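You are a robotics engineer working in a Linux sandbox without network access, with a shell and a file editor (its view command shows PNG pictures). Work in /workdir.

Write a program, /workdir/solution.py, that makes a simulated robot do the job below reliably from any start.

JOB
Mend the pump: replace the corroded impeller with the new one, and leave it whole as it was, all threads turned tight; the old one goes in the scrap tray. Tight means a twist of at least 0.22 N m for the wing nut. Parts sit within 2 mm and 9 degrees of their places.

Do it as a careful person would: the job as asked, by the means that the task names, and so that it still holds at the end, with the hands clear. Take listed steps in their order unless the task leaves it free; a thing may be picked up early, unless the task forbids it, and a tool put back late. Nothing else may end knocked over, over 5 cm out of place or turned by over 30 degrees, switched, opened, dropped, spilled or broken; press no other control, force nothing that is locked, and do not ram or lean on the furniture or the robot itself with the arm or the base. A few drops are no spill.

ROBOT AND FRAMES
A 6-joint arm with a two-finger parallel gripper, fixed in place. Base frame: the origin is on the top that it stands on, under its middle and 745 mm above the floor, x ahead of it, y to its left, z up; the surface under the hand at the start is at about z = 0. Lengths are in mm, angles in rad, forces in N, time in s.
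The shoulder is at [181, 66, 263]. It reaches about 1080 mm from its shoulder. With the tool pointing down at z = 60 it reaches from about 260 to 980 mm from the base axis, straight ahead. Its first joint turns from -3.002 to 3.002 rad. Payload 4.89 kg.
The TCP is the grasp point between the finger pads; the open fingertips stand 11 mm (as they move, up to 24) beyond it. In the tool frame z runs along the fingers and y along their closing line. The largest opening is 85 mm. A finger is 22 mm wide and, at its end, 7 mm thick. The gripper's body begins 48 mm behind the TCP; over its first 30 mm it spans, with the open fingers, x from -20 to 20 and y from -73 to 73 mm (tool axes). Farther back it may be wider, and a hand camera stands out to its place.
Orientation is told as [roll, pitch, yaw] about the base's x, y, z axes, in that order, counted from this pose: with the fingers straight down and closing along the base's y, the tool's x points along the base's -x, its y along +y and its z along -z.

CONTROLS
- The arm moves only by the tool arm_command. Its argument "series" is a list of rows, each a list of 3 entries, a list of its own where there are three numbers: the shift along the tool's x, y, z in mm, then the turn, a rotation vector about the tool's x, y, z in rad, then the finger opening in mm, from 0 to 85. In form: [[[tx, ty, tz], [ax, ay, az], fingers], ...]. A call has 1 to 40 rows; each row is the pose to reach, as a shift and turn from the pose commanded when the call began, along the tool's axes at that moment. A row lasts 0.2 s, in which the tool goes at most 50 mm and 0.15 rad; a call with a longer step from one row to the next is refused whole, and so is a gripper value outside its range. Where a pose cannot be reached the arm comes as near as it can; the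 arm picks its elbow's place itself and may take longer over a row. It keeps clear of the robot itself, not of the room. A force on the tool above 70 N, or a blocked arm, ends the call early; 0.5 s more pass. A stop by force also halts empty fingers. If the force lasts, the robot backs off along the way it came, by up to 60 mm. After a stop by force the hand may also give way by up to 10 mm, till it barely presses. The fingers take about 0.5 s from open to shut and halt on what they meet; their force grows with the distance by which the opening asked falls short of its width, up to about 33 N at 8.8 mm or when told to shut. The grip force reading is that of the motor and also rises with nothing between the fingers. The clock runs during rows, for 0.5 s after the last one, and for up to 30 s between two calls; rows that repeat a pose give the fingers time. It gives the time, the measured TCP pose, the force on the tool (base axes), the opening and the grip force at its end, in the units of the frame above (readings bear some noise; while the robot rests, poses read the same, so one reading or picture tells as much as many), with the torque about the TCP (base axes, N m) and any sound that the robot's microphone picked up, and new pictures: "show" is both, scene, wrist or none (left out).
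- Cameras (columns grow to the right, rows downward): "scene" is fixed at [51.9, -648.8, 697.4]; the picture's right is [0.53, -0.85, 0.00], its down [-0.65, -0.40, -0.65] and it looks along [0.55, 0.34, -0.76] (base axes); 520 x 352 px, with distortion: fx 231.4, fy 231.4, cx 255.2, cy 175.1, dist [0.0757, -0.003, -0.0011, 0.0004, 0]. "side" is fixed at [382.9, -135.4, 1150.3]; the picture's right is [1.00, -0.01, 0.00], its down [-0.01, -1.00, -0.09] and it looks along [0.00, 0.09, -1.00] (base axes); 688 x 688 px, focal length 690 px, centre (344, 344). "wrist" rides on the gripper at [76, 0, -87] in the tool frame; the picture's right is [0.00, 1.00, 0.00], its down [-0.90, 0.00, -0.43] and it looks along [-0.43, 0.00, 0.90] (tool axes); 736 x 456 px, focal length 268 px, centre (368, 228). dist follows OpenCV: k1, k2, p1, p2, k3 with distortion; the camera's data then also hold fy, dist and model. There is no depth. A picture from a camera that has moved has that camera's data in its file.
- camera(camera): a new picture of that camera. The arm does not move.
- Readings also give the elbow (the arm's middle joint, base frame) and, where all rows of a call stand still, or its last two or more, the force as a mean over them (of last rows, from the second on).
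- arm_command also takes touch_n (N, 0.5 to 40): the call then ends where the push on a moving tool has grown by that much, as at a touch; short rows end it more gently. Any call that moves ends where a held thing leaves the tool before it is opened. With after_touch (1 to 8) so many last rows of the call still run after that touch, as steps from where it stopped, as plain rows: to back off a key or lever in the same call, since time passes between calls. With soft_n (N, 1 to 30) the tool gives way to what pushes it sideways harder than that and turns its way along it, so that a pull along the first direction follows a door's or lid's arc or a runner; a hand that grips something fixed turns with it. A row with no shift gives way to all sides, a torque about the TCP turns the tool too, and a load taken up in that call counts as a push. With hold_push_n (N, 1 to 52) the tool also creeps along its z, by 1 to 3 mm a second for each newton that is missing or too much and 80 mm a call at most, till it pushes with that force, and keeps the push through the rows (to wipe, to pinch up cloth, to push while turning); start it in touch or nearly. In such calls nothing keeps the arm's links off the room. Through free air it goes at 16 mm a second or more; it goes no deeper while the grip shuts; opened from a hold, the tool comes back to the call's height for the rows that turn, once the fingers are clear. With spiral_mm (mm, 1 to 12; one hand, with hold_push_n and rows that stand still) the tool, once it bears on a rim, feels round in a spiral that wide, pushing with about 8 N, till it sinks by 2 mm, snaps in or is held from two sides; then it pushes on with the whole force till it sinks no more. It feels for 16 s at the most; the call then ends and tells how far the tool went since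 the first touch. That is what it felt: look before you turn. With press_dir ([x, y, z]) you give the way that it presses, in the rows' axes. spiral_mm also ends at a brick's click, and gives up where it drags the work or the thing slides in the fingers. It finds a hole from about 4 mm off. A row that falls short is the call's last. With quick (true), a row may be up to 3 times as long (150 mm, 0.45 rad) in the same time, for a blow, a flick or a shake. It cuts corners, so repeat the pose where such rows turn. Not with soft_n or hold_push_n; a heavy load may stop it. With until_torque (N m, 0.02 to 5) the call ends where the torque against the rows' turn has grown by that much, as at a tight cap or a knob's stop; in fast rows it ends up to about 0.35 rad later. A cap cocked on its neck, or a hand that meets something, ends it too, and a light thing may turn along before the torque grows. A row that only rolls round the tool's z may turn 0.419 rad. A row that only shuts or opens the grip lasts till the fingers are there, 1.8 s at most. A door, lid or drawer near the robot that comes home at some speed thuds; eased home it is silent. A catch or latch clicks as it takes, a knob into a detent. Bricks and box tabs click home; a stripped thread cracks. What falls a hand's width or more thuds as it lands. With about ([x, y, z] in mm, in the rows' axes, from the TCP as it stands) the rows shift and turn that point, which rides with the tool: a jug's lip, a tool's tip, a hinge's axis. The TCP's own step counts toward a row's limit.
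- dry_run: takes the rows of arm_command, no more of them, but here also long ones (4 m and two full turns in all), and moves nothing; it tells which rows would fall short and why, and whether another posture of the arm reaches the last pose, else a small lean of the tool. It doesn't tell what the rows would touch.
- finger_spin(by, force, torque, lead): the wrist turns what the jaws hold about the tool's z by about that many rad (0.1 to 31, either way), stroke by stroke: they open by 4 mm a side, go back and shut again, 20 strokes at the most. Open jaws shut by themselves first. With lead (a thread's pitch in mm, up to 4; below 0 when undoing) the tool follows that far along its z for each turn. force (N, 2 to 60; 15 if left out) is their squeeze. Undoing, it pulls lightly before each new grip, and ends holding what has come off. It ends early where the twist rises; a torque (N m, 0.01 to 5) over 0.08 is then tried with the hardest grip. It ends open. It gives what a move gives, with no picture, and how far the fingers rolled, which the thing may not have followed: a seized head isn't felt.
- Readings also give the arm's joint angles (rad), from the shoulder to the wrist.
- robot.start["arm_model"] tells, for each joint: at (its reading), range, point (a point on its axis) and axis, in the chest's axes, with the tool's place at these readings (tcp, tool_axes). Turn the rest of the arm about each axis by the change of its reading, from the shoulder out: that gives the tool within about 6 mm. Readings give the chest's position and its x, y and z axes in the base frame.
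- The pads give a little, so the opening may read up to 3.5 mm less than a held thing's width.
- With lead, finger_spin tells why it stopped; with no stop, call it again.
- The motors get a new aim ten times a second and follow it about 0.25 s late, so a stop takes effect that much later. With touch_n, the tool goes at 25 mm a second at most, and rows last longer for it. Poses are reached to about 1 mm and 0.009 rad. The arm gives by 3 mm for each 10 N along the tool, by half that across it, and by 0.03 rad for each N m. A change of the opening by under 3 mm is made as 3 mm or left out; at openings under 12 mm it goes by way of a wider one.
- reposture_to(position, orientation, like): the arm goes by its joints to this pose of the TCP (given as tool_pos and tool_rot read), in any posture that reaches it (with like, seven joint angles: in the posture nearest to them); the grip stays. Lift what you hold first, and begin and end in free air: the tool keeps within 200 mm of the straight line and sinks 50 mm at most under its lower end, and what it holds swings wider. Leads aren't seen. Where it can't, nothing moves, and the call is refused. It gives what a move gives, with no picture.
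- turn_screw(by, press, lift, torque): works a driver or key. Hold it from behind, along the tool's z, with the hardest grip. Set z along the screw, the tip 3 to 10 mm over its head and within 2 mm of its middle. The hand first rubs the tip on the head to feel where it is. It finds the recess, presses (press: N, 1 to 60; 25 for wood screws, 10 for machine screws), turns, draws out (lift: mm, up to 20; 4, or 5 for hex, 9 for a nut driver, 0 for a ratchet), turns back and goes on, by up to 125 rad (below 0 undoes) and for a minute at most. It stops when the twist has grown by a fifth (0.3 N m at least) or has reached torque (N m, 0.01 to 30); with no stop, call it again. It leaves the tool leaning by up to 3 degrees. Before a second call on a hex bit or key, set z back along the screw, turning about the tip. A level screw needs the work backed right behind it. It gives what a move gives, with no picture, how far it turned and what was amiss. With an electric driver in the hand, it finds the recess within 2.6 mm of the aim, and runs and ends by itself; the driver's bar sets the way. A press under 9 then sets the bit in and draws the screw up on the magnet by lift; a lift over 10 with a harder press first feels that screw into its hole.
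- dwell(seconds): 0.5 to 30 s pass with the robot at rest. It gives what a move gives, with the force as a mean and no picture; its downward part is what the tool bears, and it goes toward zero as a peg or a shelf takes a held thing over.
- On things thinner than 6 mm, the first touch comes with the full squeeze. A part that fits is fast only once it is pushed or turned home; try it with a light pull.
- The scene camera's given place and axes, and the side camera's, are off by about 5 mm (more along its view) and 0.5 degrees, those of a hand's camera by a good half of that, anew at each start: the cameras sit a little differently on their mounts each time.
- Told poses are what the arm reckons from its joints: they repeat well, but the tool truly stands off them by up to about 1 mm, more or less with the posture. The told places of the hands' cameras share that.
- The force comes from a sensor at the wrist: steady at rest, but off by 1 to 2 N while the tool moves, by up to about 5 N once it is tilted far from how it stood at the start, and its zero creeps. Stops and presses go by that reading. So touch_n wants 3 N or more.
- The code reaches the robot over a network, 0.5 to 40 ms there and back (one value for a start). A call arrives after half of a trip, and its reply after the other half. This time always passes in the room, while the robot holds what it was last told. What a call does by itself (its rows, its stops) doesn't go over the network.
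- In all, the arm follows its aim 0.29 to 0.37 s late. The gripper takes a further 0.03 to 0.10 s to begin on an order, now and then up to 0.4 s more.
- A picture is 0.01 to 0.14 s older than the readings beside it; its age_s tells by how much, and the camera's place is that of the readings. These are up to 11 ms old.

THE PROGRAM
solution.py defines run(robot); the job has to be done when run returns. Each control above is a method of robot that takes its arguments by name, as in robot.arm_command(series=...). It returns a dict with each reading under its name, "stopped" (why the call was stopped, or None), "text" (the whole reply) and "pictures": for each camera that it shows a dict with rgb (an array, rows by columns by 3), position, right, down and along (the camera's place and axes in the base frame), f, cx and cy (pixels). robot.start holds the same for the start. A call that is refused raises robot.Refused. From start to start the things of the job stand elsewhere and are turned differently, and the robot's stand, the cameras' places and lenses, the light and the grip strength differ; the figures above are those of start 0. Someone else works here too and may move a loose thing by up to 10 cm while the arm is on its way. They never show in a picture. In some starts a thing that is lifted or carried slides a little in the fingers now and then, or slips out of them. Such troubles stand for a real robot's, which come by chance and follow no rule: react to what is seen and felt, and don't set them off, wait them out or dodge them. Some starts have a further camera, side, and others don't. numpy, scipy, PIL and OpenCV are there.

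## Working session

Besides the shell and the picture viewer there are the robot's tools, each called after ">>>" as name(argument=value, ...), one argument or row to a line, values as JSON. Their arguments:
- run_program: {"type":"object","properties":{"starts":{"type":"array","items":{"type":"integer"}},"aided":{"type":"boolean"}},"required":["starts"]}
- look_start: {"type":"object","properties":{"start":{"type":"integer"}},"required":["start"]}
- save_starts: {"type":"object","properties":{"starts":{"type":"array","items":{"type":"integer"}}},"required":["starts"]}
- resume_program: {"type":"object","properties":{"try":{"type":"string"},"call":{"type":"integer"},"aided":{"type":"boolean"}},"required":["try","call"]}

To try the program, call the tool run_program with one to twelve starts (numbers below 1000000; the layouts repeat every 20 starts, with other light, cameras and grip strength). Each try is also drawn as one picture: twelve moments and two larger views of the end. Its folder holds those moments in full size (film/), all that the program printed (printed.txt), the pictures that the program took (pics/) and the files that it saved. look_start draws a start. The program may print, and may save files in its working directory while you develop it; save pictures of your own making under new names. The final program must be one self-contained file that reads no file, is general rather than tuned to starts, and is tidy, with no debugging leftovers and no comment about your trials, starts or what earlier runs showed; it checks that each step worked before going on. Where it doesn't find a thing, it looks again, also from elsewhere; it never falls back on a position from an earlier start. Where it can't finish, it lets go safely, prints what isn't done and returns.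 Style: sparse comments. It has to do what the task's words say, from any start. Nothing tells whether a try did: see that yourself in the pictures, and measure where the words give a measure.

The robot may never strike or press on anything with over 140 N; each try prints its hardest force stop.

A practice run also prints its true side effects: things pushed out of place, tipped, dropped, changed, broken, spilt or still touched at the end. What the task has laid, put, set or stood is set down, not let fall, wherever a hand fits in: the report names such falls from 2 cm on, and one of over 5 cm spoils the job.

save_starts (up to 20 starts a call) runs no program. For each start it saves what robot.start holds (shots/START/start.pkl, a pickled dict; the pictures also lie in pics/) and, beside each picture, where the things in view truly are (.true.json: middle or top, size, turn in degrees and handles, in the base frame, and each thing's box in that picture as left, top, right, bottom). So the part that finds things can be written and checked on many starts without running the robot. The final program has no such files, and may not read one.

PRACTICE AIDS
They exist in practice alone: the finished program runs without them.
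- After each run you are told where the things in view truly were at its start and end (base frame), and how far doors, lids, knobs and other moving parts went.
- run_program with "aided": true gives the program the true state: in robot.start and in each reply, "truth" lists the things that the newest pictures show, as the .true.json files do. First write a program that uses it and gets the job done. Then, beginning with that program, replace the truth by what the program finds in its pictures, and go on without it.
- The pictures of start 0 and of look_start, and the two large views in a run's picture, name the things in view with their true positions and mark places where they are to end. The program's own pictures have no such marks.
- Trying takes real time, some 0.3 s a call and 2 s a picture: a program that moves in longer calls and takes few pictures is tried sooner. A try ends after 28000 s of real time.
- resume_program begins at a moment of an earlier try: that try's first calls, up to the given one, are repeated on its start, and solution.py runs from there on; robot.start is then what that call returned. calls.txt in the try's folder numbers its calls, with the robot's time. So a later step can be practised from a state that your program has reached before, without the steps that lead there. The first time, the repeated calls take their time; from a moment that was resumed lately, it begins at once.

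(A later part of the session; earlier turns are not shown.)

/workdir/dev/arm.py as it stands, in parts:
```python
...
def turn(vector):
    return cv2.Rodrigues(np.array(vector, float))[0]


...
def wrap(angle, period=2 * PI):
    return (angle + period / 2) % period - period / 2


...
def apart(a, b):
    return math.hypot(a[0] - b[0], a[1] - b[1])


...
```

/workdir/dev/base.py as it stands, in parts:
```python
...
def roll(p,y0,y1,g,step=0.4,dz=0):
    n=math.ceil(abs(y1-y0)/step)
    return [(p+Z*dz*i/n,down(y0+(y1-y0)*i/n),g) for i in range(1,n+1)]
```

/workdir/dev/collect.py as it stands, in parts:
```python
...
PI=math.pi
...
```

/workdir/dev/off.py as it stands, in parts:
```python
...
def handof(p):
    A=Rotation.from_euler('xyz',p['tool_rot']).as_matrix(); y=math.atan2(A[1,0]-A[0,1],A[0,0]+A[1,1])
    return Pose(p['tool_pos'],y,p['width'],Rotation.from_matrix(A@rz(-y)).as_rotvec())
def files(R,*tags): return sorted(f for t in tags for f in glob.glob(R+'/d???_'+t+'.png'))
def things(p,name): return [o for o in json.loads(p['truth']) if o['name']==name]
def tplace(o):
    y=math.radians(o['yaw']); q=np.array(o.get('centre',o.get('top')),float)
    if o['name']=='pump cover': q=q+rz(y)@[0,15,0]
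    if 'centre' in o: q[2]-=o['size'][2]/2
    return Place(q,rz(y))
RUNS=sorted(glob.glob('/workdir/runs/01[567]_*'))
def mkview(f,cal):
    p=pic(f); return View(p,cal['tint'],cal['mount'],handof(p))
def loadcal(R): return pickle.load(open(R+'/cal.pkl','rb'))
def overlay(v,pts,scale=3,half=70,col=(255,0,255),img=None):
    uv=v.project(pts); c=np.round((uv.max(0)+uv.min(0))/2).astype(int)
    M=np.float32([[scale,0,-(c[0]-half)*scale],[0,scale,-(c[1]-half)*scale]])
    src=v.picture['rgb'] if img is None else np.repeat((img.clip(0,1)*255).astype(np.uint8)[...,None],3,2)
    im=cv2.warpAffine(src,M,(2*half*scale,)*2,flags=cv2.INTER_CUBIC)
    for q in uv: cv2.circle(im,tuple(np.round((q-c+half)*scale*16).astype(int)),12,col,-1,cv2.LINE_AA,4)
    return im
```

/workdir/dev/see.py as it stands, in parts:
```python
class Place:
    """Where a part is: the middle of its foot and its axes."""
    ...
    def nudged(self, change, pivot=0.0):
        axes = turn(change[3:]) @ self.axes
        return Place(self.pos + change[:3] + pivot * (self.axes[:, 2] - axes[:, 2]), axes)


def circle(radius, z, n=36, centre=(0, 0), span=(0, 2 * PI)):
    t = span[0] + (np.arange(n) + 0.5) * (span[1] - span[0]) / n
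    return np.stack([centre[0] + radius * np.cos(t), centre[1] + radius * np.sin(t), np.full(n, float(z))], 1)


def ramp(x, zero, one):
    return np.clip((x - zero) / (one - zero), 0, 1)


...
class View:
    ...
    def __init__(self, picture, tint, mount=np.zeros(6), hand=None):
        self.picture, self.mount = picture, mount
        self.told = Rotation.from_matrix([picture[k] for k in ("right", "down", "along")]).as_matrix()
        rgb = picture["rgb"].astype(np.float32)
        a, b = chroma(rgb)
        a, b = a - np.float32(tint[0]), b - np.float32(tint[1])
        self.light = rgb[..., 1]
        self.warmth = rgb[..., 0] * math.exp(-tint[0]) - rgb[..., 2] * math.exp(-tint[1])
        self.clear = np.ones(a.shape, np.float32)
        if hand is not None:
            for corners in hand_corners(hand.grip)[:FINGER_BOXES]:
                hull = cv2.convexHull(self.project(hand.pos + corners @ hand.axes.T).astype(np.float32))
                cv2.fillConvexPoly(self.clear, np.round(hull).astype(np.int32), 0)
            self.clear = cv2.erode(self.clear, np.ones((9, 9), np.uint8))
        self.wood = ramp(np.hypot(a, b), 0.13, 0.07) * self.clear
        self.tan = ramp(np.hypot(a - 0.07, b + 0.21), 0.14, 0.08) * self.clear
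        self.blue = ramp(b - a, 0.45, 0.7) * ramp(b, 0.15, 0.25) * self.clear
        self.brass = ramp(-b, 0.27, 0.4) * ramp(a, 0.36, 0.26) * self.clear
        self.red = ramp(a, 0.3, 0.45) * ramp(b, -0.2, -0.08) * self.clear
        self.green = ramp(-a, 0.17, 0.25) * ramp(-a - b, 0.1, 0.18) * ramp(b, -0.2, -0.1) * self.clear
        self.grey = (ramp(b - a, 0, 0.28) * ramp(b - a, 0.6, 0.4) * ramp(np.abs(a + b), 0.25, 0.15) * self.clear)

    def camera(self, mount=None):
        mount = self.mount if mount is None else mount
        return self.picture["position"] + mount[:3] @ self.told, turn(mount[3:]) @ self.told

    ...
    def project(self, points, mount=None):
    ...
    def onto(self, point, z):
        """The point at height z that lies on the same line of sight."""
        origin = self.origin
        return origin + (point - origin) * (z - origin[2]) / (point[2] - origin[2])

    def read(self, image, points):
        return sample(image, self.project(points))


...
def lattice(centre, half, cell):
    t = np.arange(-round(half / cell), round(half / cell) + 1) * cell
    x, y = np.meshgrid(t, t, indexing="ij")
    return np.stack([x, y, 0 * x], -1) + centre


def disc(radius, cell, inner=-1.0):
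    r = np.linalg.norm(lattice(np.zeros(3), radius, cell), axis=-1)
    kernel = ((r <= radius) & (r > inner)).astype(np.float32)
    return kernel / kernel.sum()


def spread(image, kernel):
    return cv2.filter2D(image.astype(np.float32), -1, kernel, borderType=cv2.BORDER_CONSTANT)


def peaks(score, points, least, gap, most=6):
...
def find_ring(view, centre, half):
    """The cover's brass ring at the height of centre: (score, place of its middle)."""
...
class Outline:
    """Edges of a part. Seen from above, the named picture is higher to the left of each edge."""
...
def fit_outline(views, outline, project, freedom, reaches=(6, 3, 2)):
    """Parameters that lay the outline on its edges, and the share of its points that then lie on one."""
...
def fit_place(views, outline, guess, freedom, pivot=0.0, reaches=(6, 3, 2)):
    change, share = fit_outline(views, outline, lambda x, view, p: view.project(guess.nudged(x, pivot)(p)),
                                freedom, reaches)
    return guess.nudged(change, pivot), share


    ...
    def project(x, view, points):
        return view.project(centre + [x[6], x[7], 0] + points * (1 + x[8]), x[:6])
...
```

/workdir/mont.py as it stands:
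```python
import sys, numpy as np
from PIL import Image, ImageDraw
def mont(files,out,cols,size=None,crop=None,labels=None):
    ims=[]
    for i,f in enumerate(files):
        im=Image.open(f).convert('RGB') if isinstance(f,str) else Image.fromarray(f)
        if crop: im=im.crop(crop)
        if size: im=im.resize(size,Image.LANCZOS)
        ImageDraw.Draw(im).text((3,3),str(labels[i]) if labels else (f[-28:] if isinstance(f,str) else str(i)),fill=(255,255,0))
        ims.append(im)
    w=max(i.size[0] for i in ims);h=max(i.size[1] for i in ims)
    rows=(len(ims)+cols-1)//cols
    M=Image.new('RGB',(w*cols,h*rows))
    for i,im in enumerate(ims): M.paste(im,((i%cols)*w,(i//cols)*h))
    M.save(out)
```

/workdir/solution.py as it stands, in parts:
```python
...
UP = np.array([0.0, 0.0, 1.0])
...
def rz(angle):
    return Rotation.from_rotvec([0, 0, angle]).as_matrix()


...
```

View /workdir/v/a.png

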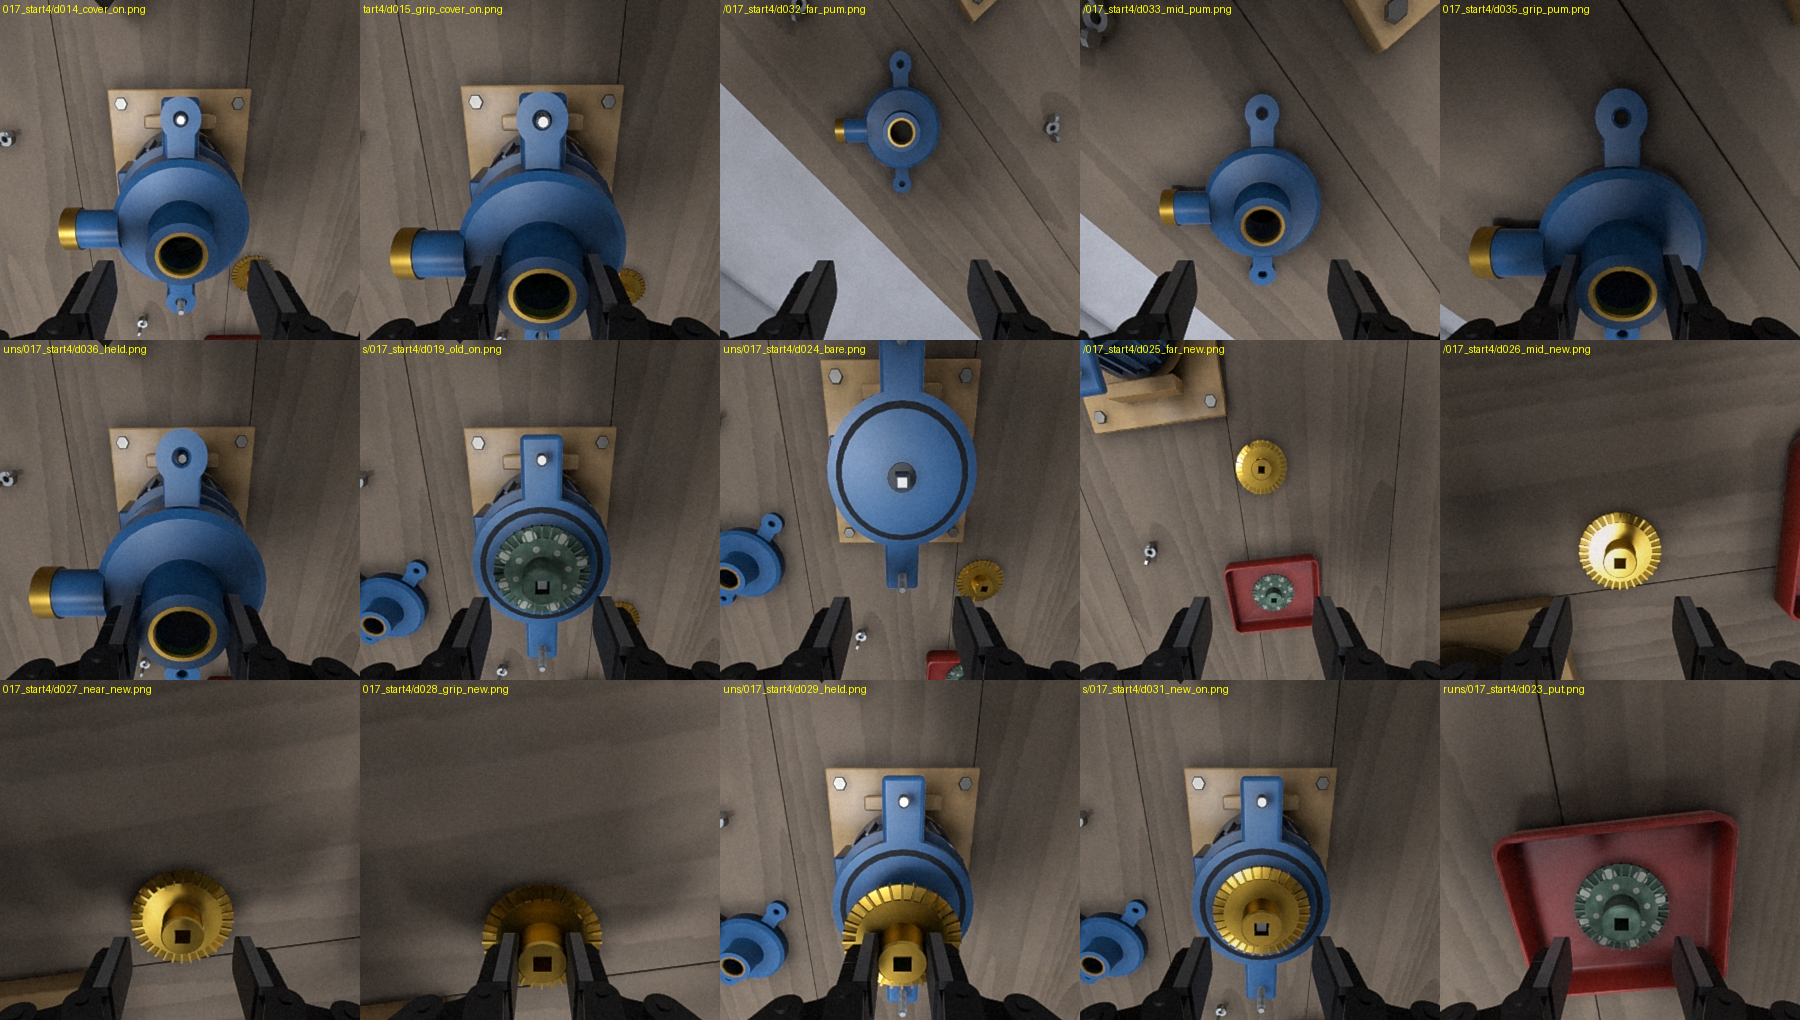

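```bash
cd /workdir && cat > dev/parts.py <<'EOF'


def nut_faces():
    """The wing nut as quads that run anticlockwise seen from outside."""
    quads = []
    section = [(7.5, 0), (7.3, 11), (3.6, 11), (3.6, 0)]
    for low, high in zip(section, section[1:] + section[:1]):
        a, b = circle(*low, 16), circle(*high, 16)
        quads += list(np.stack([a, np.roll(a, -1, 0), np.roll(b, -1, 0), b], 1))
    wing = np.array([(7, 0, 1.5), (16, 0, 9), (17, 0, 19), (13.5, 0, 22), (9, 0, 20), (6, 0, 11)], float)
    a, b = wing - [0, 2, 0], wing + [0, 2, 0]
    sides = [a[[0, 1, 2, 3]], a[[0, 3, 4, 5]], b[[3, 2, 1, 0]], b[[5, 4, 3, 0]]]
    sides += list(np.stack([b, np.roll(b, -1, 0), np.roll(a, -1, 0), a], 1)[:5])
    quads = np.array(quads + sides + [q * [-1, -1, 1] for q in sides])
    normals = np.cross(quads[:, 2] - quads[:, 0], quads[:, 3] - quads[:, 1])
    return quads, normals / np.linalg.norm(normals, axis=1)[:, None]


NUT_QUADS, NUT_NORMALS = nut_faces()
NUT_MIDDLE = 9.0


class NutPatch:
    """The part of a picture round a nut. Steel looks grey where it mirrors the room, not the table."""

    def __init__(self, view, point):
        self.view, self.eye = view, view.origin
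        self.scale = view.picture["f"] / max(40.0, (point - self.eye) @ view.camera()[1][2])
        half = int(26 * self.scale) + 3
        self.corner = np.round(view.project(point)) - half
        self.size = 2 * half + 1
        shift = np.float32([[1, 0, -self.corner[0]], [0, 1, -self.corner[1]]])
        self.grey, self.clear = (cv2.warpAffine(m, shift, (self.size,) * 2) for m in (view.steel, view.clear))

    def draw(self, place):
        quads, normals = place(NUT_QUADS), NUT_NORMALS @ place.axes.T
        sight = quads.mean(1) - self.eye
        far = np.linalg.norm(sight, axis=1)
        facing = (sight * normals).sum(1) / far
        shade = 0.25 + 0.75 * ramp(sight[:, 2] / far - 2 * facing * normals[:, 2], -0.45, 0.15)
        uv = np.round(((self.view.project(quads) - self.corner) * 3 + 1) * 16).astype(np.int32)
        canvas = np.zeros((3 * self.size,) * 2, np.uint8)
        for i in np.argsort(-far):
            if facing[i] < 0:
                cv2.fillConvexPoly(canvas, uv[i], int(255 * shade[i]), cv2.LINE_8, 4)
        small = cv2.resize(canvas, (self.size,) * 2, interpolation=cv2.INTER_AREA)
        return cv2.GaussianBlur(small.astype(np.float32) / 255, (0, 0), 0.8)

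    def likeness(self, place):
        drawn = self.draw(place)
        weight = self.clear * cv2.GaussianBlur(drawn, (0, 0), 3 * self.scale).clip(0, 0.02)
        total = weight.sum() + 1e-6
        a, b = (m - (m * weight).sum() / total for m in (drawn, self.grey))
        return float((a * b * weight).sum() / math.sqrt((a * a * weight).sum() * (b * b * weight).sum() + 1e-9))

    def slide(self, place):
        """The best likeness for any small shift of the drawing, and that shift in space."""
        reach = int(7 * self.scale) + 1
        drawn = self.draw(place)[reach:-reach, reach:-reach]
        _, best, _, (u, v) = cv2.minMaxLoc(cv2.matchTemplate(self.grey, drawn, cv2.TM_CCOEFF_NORMED))
        return best, np.array([u - reach, v - reach, 0]) @ self.view.camera()[1] / self.scale


def nut_about(middle, axes):
    return Place(middle - NUT_MIDDLE * axes[:, 2], axes)


def polish_nut(patches, guess, free):
    def place(x):
        change = np.zeros(6)
        change[free] = x
        return guess.nudged(change * [1, 1, 1, 0.08, 0.08, 0.08], NUT_MIDDLE)
    n = len(free)
    result = optimize.minimize(lambda x: -np.mean([p.likeness(place(x)) for p in patches]), np.zeros(n),
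                               method="Nelder-Mead", options=dict(initial_simplex=np.vstack([np.zeros(n), np.eye(n)]),
                                                                  xatol=0.04, fatol=1e-3, maxfev=70 * n))
    return place(result.x), -result.fun


def fit_nut(views, middle, attitudes, free, tries=1):
    """The likeliest place of a nut near middle, and its likeness."""
    patches = [NutPatch(view, middle) for view in views]
    rough = []
    for axes in attitudes:
        scores, shifts = zip(*(p.slide(nut_about(middle, axes)) for p in patches))
        point = middle + np.mean(shifts, 0)
        rough.append((np.mean(scores), nut_about(point if 2 in free else views[0].onto(point, middle[2]), axes)))
    rough.sort(key=lambda r: -r[0])
    return max((polish_nut(patches, place, free) for _, place in rough[:tries]), key=lambda r: r[1])


def upright_nut(views, foot):
    return fit_nut(views, foot + NUT_MIDDLE * UP, [rz(a) for a in np.arange(12) * PI / 12], [0, 1, 5])


def tumbled_nut(views, middle):
    attitudes = [rz(a) @ turn([tilt, 0, 0]) @ rz(spin - a) for tilt in np.radians([0, 25, 50, 72, 92, 115, 140, 170])
                 for a in np.linspace(0, 2 * PI, 1 + int(17 * math.sin(tilt)), endpoint=False)
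                 for spin in np.arange(8) * PI / 8]
    return fit_nut(views, middle, attitudes, [0, 1, 2, 3, 4, 5], 5)
EOF
python3 - <<'EOF'
s=open('/workdir/dev/see.py').read()
old="        self.grey = (ramp(b - a, 0, 0.28) * ramp(b - a, 0.6, 0.4) * ramp(np.abs(a + b), 0.25, 0.15) * self.clear)\n"
new="""        grey = ramp(b - a, 0, 0.28) * ramp(b - a, 0.6, 0.4) * ramp(np.abs(a + b), 0.25, 0.15) * self.clear
        self.steel = cv2.morphologyEx(grey, cv2.MORPH_OPEN, np.ones((3, 3), np.uint8))
"""
assert old in s
open('/workdir/dev/see.py','w').write(s.replace(old,new))
EOF
cat > dev/t6.py <<'EOF'
exec(open('/workdir/dev/off.py').read())
rng=np.random.default_rng(0)
res={}
ims=[];lab=[]
for R in RUNS:
    cal=loadcal(R)
    for t in ('nut_on','far_win','mid_win','near_win','nut_set','nut_done'):
        for f in files(R,t):
            v=mkview(f,cal); p=v.picture
            o=min(things(p,'wing nut'),key=lambda o:apart(o['centre'],p['tool_pos']))
            if o['tilt']>3: continue
            T=tplace(o); t0=time.time()
            pl,sc=upright_nut([v],T.pos+np.r_[rng.uniform(-4,4,2),0])
            e=rz(-handof(p).yaw)@(pl.pos-T.pos)
            res.setdefault(t,[]).append([e[0],e[1],math.degrees(wrap(pl.yaw-T.yaw,PI)),sc,time.time()-t0])
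            if sc<0.8 and len(ims)<24 or np.hypot(*e[:2])>1.6:
                P=NutPatch(v,pl([0,0,9])); ims+=[overlay(v,pl([[0,0,11]]),4,32)]+[cv2.resize((np.dstack([P.grey,P.draw(pl),P.grey*0])*255).astype(np.uint8),(256,256))]; lab+=[R[14:]+t,'%.2f %s'%(sc,e.round(1))]
for t,r in res.items():
    r=np.array(r); print(t,len(r),'mean',r.mean(0),'sd',r.std(0),'max',np.abs(r).max(0),'min',r[:,3].min())
if ims: mont(ims[:36],'v/a.png',6,labels=lab)
EOF
python3 dev/t6.py
```

```text
nut_on 34 mean [-0.25 -0.09 -0.09  0.85  0.04] sd [0.58 0.63 0.55 0.03 0.  ] max [1.43 1.65 1.3  0.89 0.06] min 0.7878866791725159
far_win 28 mean [ 0.18 -0.15  0.29  0.87  0.03] sd [0.56 0.92 0.95 0.03 0.  ] max [1.35 1.93 3.73 0.94 0.04] min 0.8086529970169067
mid_win 27 mean [ 0.22 -0.09 -0.2   0.92  0.04] sd [0.52 0.64 0.51 0.01 0.  ] max [1.29 1.49 1.28 0.94 0.04] min 0.896508514881134
near_win 27 mean [-0.01 -0.04 -0.04  0.92  0.04] sd [0.39 0.67 0.51 0.01 0.  ] max [0.89 1.23 0.9  0.94 0.05] min 0.8856286406517029
nut_set 22 mean [-0.5  -0.11  0.18  0.88  0.04] sd [0.48 0.34 0.76 0.01 0.  ] max [1.34 0.65 1.49 0.89 0.05] min 0.859612226486206
nut_done 22 mean [-0.11  0.06  0.32  0.88  0.04] sd [0.73 0.49 0.88 0.02 0.  ] max [1.61 0.97 3.13 0.9  0.05] min 0.8380135893821716
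```

```bash
cd /workdir && cat > dev/t7.py <<'EOF'
exec(open('/workdir/dev/off.py').read())
ims=[];lab=[]
R='runs/017_start7'; cal=loadcal(R)
for t in ('far_new','mid_new','near_new','grip_new','old_on'):
    v=mkview(files(R,t)[0],cal); T=tplace(things(v.picture,'new impeller' if 'new' in t else 'corroded impeller')[0])
    ims+=[overlay(v,T(np.vstack([circle(31,0,20),circle(12,25,12)])),4,75)];lab+=[t]
for f in files(R,'cal')[3:]:
    v=mkview(f,cal); T=tplace(things(v.picture,'new impeller')[0])
    ims+=[overlay(v,T(np.vstack([circle(31,0,20),circle(12,25,12)])),8,37)];lab+=[t]
mont(ims[:6],'v/a.png',3,labels=lab)
EOF
python3 dev/t7.py
```

```text
(no output)
```

View /workdir/v/a.png

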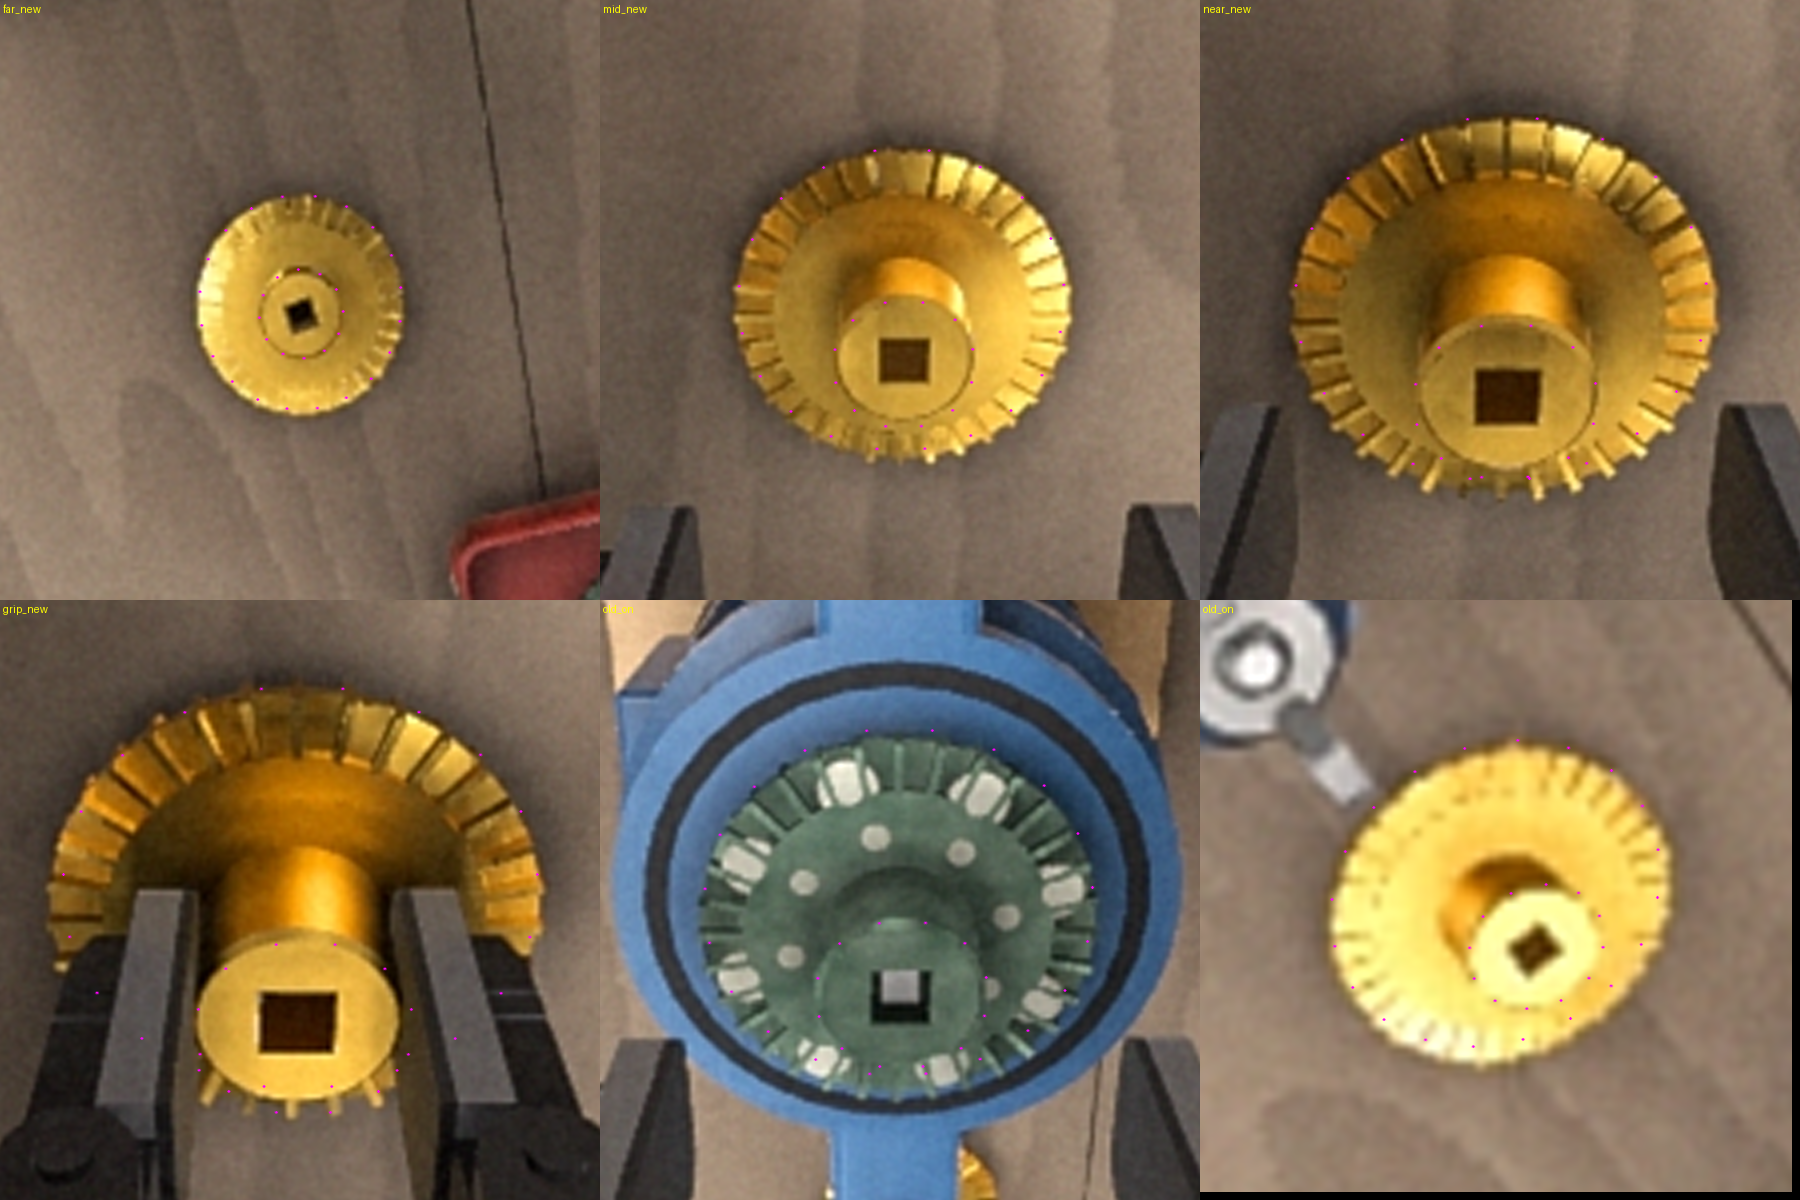

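```bash
cd /workdir && cat >> dev/parts.py <<'EOF'


def arc(radius, z, n, centre=(0, 0), span=(0, 2 * PI)):
    t = np.linspace(*span, n + 1)
    return np.stack([centre[0] + radius * np.cos(t), centre[1] + radius * np.sin(t), np.full(n + 1, float(z))], 1)


def square(side, z, n=5, margin=1.2):
    edge = np.linspace([side / 2, margin - side / 2, z], [side / 2, side / 2 - margin, z], n + 1)
    return [edge @ rz(k * PI / 2).T for k in range(4)]


COVER_EDGES = Outline(("warmth", arc(15, 52, 40)), ("warmth", arc(12, 10, 24, (68, 0), (2.1, -2.1))),
                      ("warmth", arc(12, 10, 24, (-68, 0), (PI + 2.1, PI - 2.1))))
BORE_EDGES = [("light", edge[::-1]) for edge in square(8.7, 25)]
IMPELLER_EDGES = Outline(("warmth", arc(31, 2, 40)), *BORE_EDGES)
EOF
cat > dev/t7.py <<'EOF'
exec(open('/workdir/dev/off.py').read())
out=[];out2=[]
for R in RUNS:
    cal=loadcal(R)
    F=[files(R,t)[-1] for t in ('far_new','mid_new','near_new') if files(R,t)]
    if len(F)==3:
        V=[mkview(f,cal) for f in F]; T=tplace(things(V[-1].picture,'new impeller')[0])
        def pr(x,v,p):
            p=p.copy(); rim=p[:,2]<10
            p[rim,:2]*=1+x[3]/31; p[rim,2]+=x[4]; p[~rim,:2]*=1+x[5]/8.7; p[~rim,2]+=x[6]
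            return v.project(T.nudged(np.array([x[0],x[1],0,0,0,x[2]]))(p))
        x,sh=fit_outline(V,IMPELLER_EDGES,pr,[3,3,.1,2,3,1,3]); out.append(np.r_[x,sh]); print(R[14:],'imp',x,'%.2f'%sh)
    F=[files(R,t)[-1] for t in ('far_pum','mid_pum','near_pum') if files(R,t)]
    if len(F)==3:
        V=[mkview(f,cal) for f in F]; T=tplace(things(V[-1].picture,'pump cover')[0])
        def pr(x,v,p):
            p=p.copy(); lug=p[:,2]<20; s=np.sign(p[:,0])
            p[lug,0]-=68*s[lug]; p[lug,:2]*=1+x[3]/12; p[lug,0]+=(68+x[7])*s[lug]; p[lug,2]+=x[4]; p[~lug,:2]*=1+x[5]/15; p[~lug,2]+=x[6]
            return v.project(T.nudged(np.array([x[0],x[1],0,0,0,x[2]]))(p))
        x,sh=fit_outline(V,COVER_EDGES,pr,[3,3,.1,2,3,1,3,3]); out2.append(np.r_[x,sh]); print(R[14:],'   cov',x,'%.2f'%sh)
print(np.median(out,0),np.std(out,0));print(np.median(out2,0),np.std(out2,0))
EOF
python3 dev/t7.py
```

```text
015_start1 imp [-0.51 -0.07 -0.02  0.47  0.63 -0.37 -1.63] 0.75
015_start1    cov [-0.63  0.8   0.01  0.14  0.26 -0.33  0.64 -0.35] 0.80
016_start15 imp [-1.01 -0.71  0.    0.36  4.04 -0.56  1.6 ] 0.66
016_start15    cov [-0.63 -0.4   0.    0.26 -0.99 -0.15  0.17  0.28] 0.81
016_start16 imp [-0.99  0.2  -0.    0.28  2.07 -0.5  -0.68] 0.74
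016_start3 imp [-1.16 -0.56  0.01  0.48  1.91 -0.76 -0.59] 0.77
016_start3    cov [-1.15 -0.23  0.01  0.25 -0.42 -0.18 -0.03  0.15] 0.84
016_start8 imp [-0.31 -1.73 -0.    0.15  3.02 -0.71  0.71] 0.74
016_start8    cov [-0.36 -0.26  0.01  0.3  -0.55 -0.17  0.14  0.45] 0.74
017_start11 imp [ 0.16 -0.25  0.01  0.52  1.67 -0.22 -1.03] 0.66
017_start11    cov [ 0.66 -1.09 -0.    0.13 -1.05 -0.1  -0.61  0.34] 0.91
017_start14 imp [-0.7   0.95 -0.01  0.56  1.13 -0.41 -0.73] 0.68
017_start14    cov [-0.48  0.68 -0.    0.18 -0.47 -0.24  0.13 -0.  ] 0.84
017_start17 imp [-0.93 -0.31  0.02  0.34  2.63 -0.5   0.59] 0.79
017_start17    cov [-0.43  0.4   0.    0.17  0.59 -0.19  0.45  0.51] 0.62
017_start2 imp [ 0.03 -0.01 -0.01  0.29  1.53 -0.61 -0.86] 0.76
017_start2    cov [ 0.35  0.35  0.01  0.25 -0.67 -0.21 -0.22  0.01] 0.91
017_start4 imp [ 0.68  0.55  0.    0.09  2.23 -0.66 -0.2 ] 0.79
017_start4    cov [ 1.32  0.65  0.    0.14 -0.41 -0.27  0.24 -0.05] 0.88
017_start6 imp [ 0.76  0.94 -0.01  0.37  2.39 -0.78 -0.54] 0.68
017_start6    cov [ 0.57  0.38 -0.01  0.36 -0.74 -0.18 -0.29 -0.11] 0.83
017_start7 imp [ 0.28 -0.63 -0.02  0.43  1.72 -0.36 -0.67] 0.67
017_start7    cov [-0.06 -0.29 -0.01  0.18 -0.07 -0.22  0.34 -0.15] 0.86
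[-0.41 -0.16 -0.    0.36  1.99 -0.53 -0.63  0.74] [0.65 0.72 0.01 0.14 0.86 0.17 0.85 0.05]
[-0.36  0.35  0.    0.18 -0.47 -0.19  0.14  0.01  0.84] [0.69 0.56 0.01 0.07 0.48 0.06 0.34 0.26 0.08]
```

```bash
cd /workdir && python3 - <<'EOF'
s=open('/workdir/dev/parts.py').read()
i=s.index('COVER_EDGES =')
s=s[:i]+'''COVER_EDGES = Outline(("warmth", arc(14.8, 52, 40)), ("warmth", arc(12.2, 9.7, 24, (68, 0), (2.1, -2.1))),
                      ("warmth", arc(12.2, 9.7, 24, (-68, 0), (PI + 2.1, PI - 2.1))))
BORE_EDGES = [("light", edge[::-1]) for edge in square(8.2, 24.4)]
NEW_EDGES = Outline(("warmth", arc(31.3, 4, 40)), *BORE_EDGES)
OLD_EDGES = Outline(*BORE_EDGES)
ON_A_LEVEL = (5, 5, 0.01, 1e-4, 1e-4, 0.2)


def best_yaw(foot, period, score):
    return max((Place(foot, rz(yaw)) for yaw in np.arange(0, period, 0.02)), key=score)


def rough_cover(views, foot):
    lugs = np.vstack([circle(7, 10, 8, (u, 0)) for u in (-68, -55, 55, 68)])
    beside = np.array([(u, v, 10) for u in (-68, -60, 60, 68) for v in (-19, 19)])
    outlet = np.array([(u, v, 27) for u in (-6, 0, 6) for v in (-73, -78)])
    return best_yaw(foot, 2 * PI, lambda place: sum(
        2 * view.read(view.blue, place(lugs)).mean() - view.read(view.blue, place(beside)).mean()
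        + view.read(view.brass, place(outlet)).mean() for view in views))


def cover_spots(view, centre, half):
    points = lattice(centre + 30 * UP, half, 4)
    blue = view.read(view.blue, points)
    score = spread(blue, disc(44, 4, 22)) - spread(blue, disc(110, 4, 90))
    return [(s, p - 30 * UP) for s, p in peaks(score, points, 0.45, 80)]


def upright_cover(view, foot, half=40):
    score, top = find_ring(view, foot + 52 * UP, half)
    if score < 0.12:
        return None, 0
    return fit_place([view], COVER_EDGES, rough_cover([view], top - 52 * UP), ON_A_LEVEL)


def impeller_spots(view, image, centre, half, cell=3):
    points = lattice(centre + 6 * UP, half, cell)
    seen = view.read(image, points)
    score = spread(seen, disc(29, cell)) - spread(seen, disc(44, cell, 35))
    return [(s, p - 6 * UP) for s, p in peaks(score, points, 0.3, 50)]


def upright_impeller(view, image, edges, foot, half=60):
    spots = impeller_spots(view, image, foot, half + 44, 1.5)
    if not spots:
        return None, 0
    points = lattice(min(spots, key=lambda s: apart(s[1], foot))[1] + 24.4 * UP, 16, 0.5)
    light = np.log(view.read(view.light, points) + 10)
    inner = (slice(20, -20),) * 2
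    dark = spread(light, disc(9, 0.5, 6.5)) - spread(light, disc(4, 0.5))
    foot = peaks(dark[inner], points[inner], -9, 50, 1)[0][1] - 24.4 * UP
    inside, outside = (np.vstack(square(side, 24.4, margin=side / 2 - 3.2)) for side in (6.6, 10))
    guess = best_yaw(foot, PI / 2, lambda place: (view.read(view.light, place(outside))
                                                  - view.read(view.light, place(inside))).mean())
    return fit_place([view], edges, guess, ON_A_LEVEL, reaches=(3, 2, 1.5))
'''
open('/workdir/dev/parts.py','w').write(s)
EOF
cat > dev/t7.py <<'EOF'
exec(open('/workdir/dev/off.py').read())
rng=np.random.default_rng(0); res={}; ims=[];lab=[]
for R in RUNS:
    cal=loadcal(R)
    for t in ('far_new','mid_new','near_new','new_on','old_on','far_cor','mid_cor','far_pum','mid_pum','near_pum','cover_on','cover_back','grip_new','grip_pum','grip_cover_on','held'):
        for f in files(R,t):
            v=mkview(f,cal); p=v.picture; H=handof(p); t0=time.time()
            name='new impeller' if 'new' in t else 'pump cover' if 'pum' in t or 'cover' in t else 'corroded impeller'
            tt=t
            if t=='held':
                name='pump cover' if p['width']>35 else 'new impeller' if p['width']>20 and H.pos[2]>150 else None
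                if not name: continue
                tt=t+name[:3]
            if not things(p,name): continue
            T=tplace(things(p,name)[0]); g=T.pos+np.r_[rng.uniform(-14,14,2),0]
            if t[:4] in('grip','held'):
                E=COVER_EDGES if name=='pump cover' else NEW_EDGES
                G=Place(H.pos-[0,0,54 if name=='pump cover' else 35],rz(H.yaw+wrap(T.yaw-H.yaw,PI/2 if E is NEW_EDGES else 2*PI)))
                pl,sc=fit_place([v],E,G,(3,3,3,0.005,0.005,0.1),reaches=(8,4,2))
                res.setdefault(tt+' hand',[]).append(np.r_[rz(-H.yaw)@(pl.pos-H.pos),math.degrees(wrap(pl.yaw-H.yaw,PI/2)),sc,0])
            elif name=='pump cover': pl,sc=upright_cover(v,g)
            elif name=='new impeller': pl,sc=upright_impeller(v,v.brass,NEW_EDGES,g)
            else: pl,sc=upright_impeller(v,v.green,OLD_EDGES,g)
            if pl is None: print('none',f); continue
            e=rz(-H.yaw)@(pl.pos-T.pos); ey=math.degrees(wrap(pl.yaw-T.yaw,2*PI if name=='pump cover' else PI/2))
            res.setdefault(tt,[]).append([*e,ey,sc,time.time()-t0])
            if np.hypot(*e[:2])>2 or abs(ey)>3: ims.append(overlay(v,pl((COVER_EDGES if name=='pump cover' else NEW_EDGES).points),1 if name=='pump cover' else 2,150 if name=='pump cover' else 75)); lab.append(R[14:]+tt+str(e.round(1))+'%.0f'%ey)
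for t,r in res.items():
    r=np.array(r); print('%-18s'%t,len(r),'mean',r.mean(0),'sd',r.std(0)[:5],'max',np.abs(r-r.mean(0)).max(0)[:4],'min %.2f'%r[:,4].min())
if ims: mont(ims[:24],'v/a.png',6,labels=lab); print(len(ims))
EOF
python3 dev/t7.py
```

```text
far_new            13 mean [ 0.19 -0.31 -0.   -0.66  0.65  0.07] sd [0.69 0.68 0.   2.39 0.09] max [1.48 1.47 0.   5.02] min 0.47
mid_new            13 mean [-0.06  0.2   0.   -0.32  0.7   0.06] sd [0.75 0.49 0.   0.99 0.09] max [1.36 1.38 0.   2.36] min 0.58
near_new           13 mean [-0.02  0.54  0.    0.21  0.57  0.07] sd [0.65 0.99 0.   0.94 0.14] max [1.31 3.05 0.   1.97] min 0.13
new_on             12 mean [0.17 0.07 0.   0.09 0.67 0.06] sd [0.54 0.45 0.   1.06 0.07] max [0.83 0.91 0.   2.53] min 0.52
old_on             12 mean [ 2.89 -0.15  0.    0.67  0.51  0.05] sd [1.96 0.47 0.   2.   0.12] max [3.33 1.03 0.   4.55] min 0.35
far_pum            14 mean [-0.41 -0.37  0.    0.19  0.86  0.11] sd [1.37 0.81 0.   0.57 0.12] max [4.44 2.   0.   1.58] min 0.47
mid_pum            12 mean [-0.01  0.02 -0.    0.07  0.93  0.1 ] sd [0.54 0.61 0.   0.37 0.06] max [0.96 1.38 0.   0.73] min 0.77
near_pum           12 mean [ 0.08 -0.03 -0.    0.09  0.75  0.11] sd [0.61 0.67 0.   0.37 0.13] max [1.35 1.33 0.   0.73] min 0.45
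cover_on           13 mean [ 0.26 -0.1   0.    0.02  0.79  0.1 ] sd [0.4  0.53 0.   0.14 0.08] max [0.76 0.89 0.   0.31] min 0.61
cover_back         11 mean [ 0.42 -0.13  0.   -0.09  0.78  0.11] sd [0.56 0.65 0.   0.36 0.1 ] max [1.36 1.23 0.   0.59] min 0.58
grip_new hand      12 mean [ -0.65   0.25 -34.18  -0.2    0.52   0.  ] sd [1.   0.41 1.16 0.9  0.07] max [1.99 0.97 1.88 2.13] min 0.33
grip_new           12 mean [-0.63  0.37  0.84 -0.17  0.52  0.04] sd [0.85 0.56 0.9  0.88 0.07] max [1.82 1.12 1.44 2.17] min 0.33
grip_pum hand      11 mean [ -0.26   0.14 -53.8    0.08   0.43   0.  ] sd [0.71 0.29 0.99 0.46 0.02] max [1.19 0.56 1.9  0.97] min 0.40
grip_pum           11 mean [-0.    0.12  0.33  0.06  0.43  0.03] sd [0.5  0.57 0.72 0.42 0.02] max [1.04 1.05 1.27 0.77] min 0.40
grip_cover_on hand 13 mean [  0.06  -0.11 -54.16   0.05   0.36   0.  ] sd [0.57 0.25 0.59 0.26 0.03] max [1.47 0.53 1.02 0.48] min 0.32
grip_cover_on      13 mean [ 0.07 -0.35  0.29 -0.02  0.36  0.03] sd [0.5  0.38 0.66 0.18 0.03] max [0.85 0.91 1.35 0.39] min 0.32
heldpum hand       32 mean [ -0.14  -0.08 -54.16   0.14   0.39   0.  ] sd [0.68 0.34 1.5  0.33 0.06] max [1.37 0.7  6.87 0.74] min 0.18
heldpum            32 mean [ 0.02 -0.3   0.07  0.13  0.39  0.03] sd [0.59 0.52 1.46 0.36 0.06] max [1.58 1.2  6.6  0.93] min 0.18
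heldnew hand       22 mean [ -0.04  -0.02 -34.43  -0.03   0.47   0.  ] sd [0.83 0.39 1.25 2.   0.1 ] max [1.41 0.81 3.52 8.31] min 0.27
heldnew            22 mean [40.65 24.91 53.11  1.03  0.47  0.05] sd [77.4  48.36 96.38  7.35  0.1 ] max [177.41 123.18 179.46  21.76] min 0.27
far_cor            1 mean [-0.17  0.05 -0.   -5.87  0.7   0.08] sd [0. 0. 0. 0. 0.] max [0. 0. 0. 0.] min 0.70
mid_cor            1 mean [-1.08  0.36 -0.   -1.67  0.95  0.07] sd [0. 0. 0. 0. 0.] max [0. 0. 0. 0.] min 0.95
20
```

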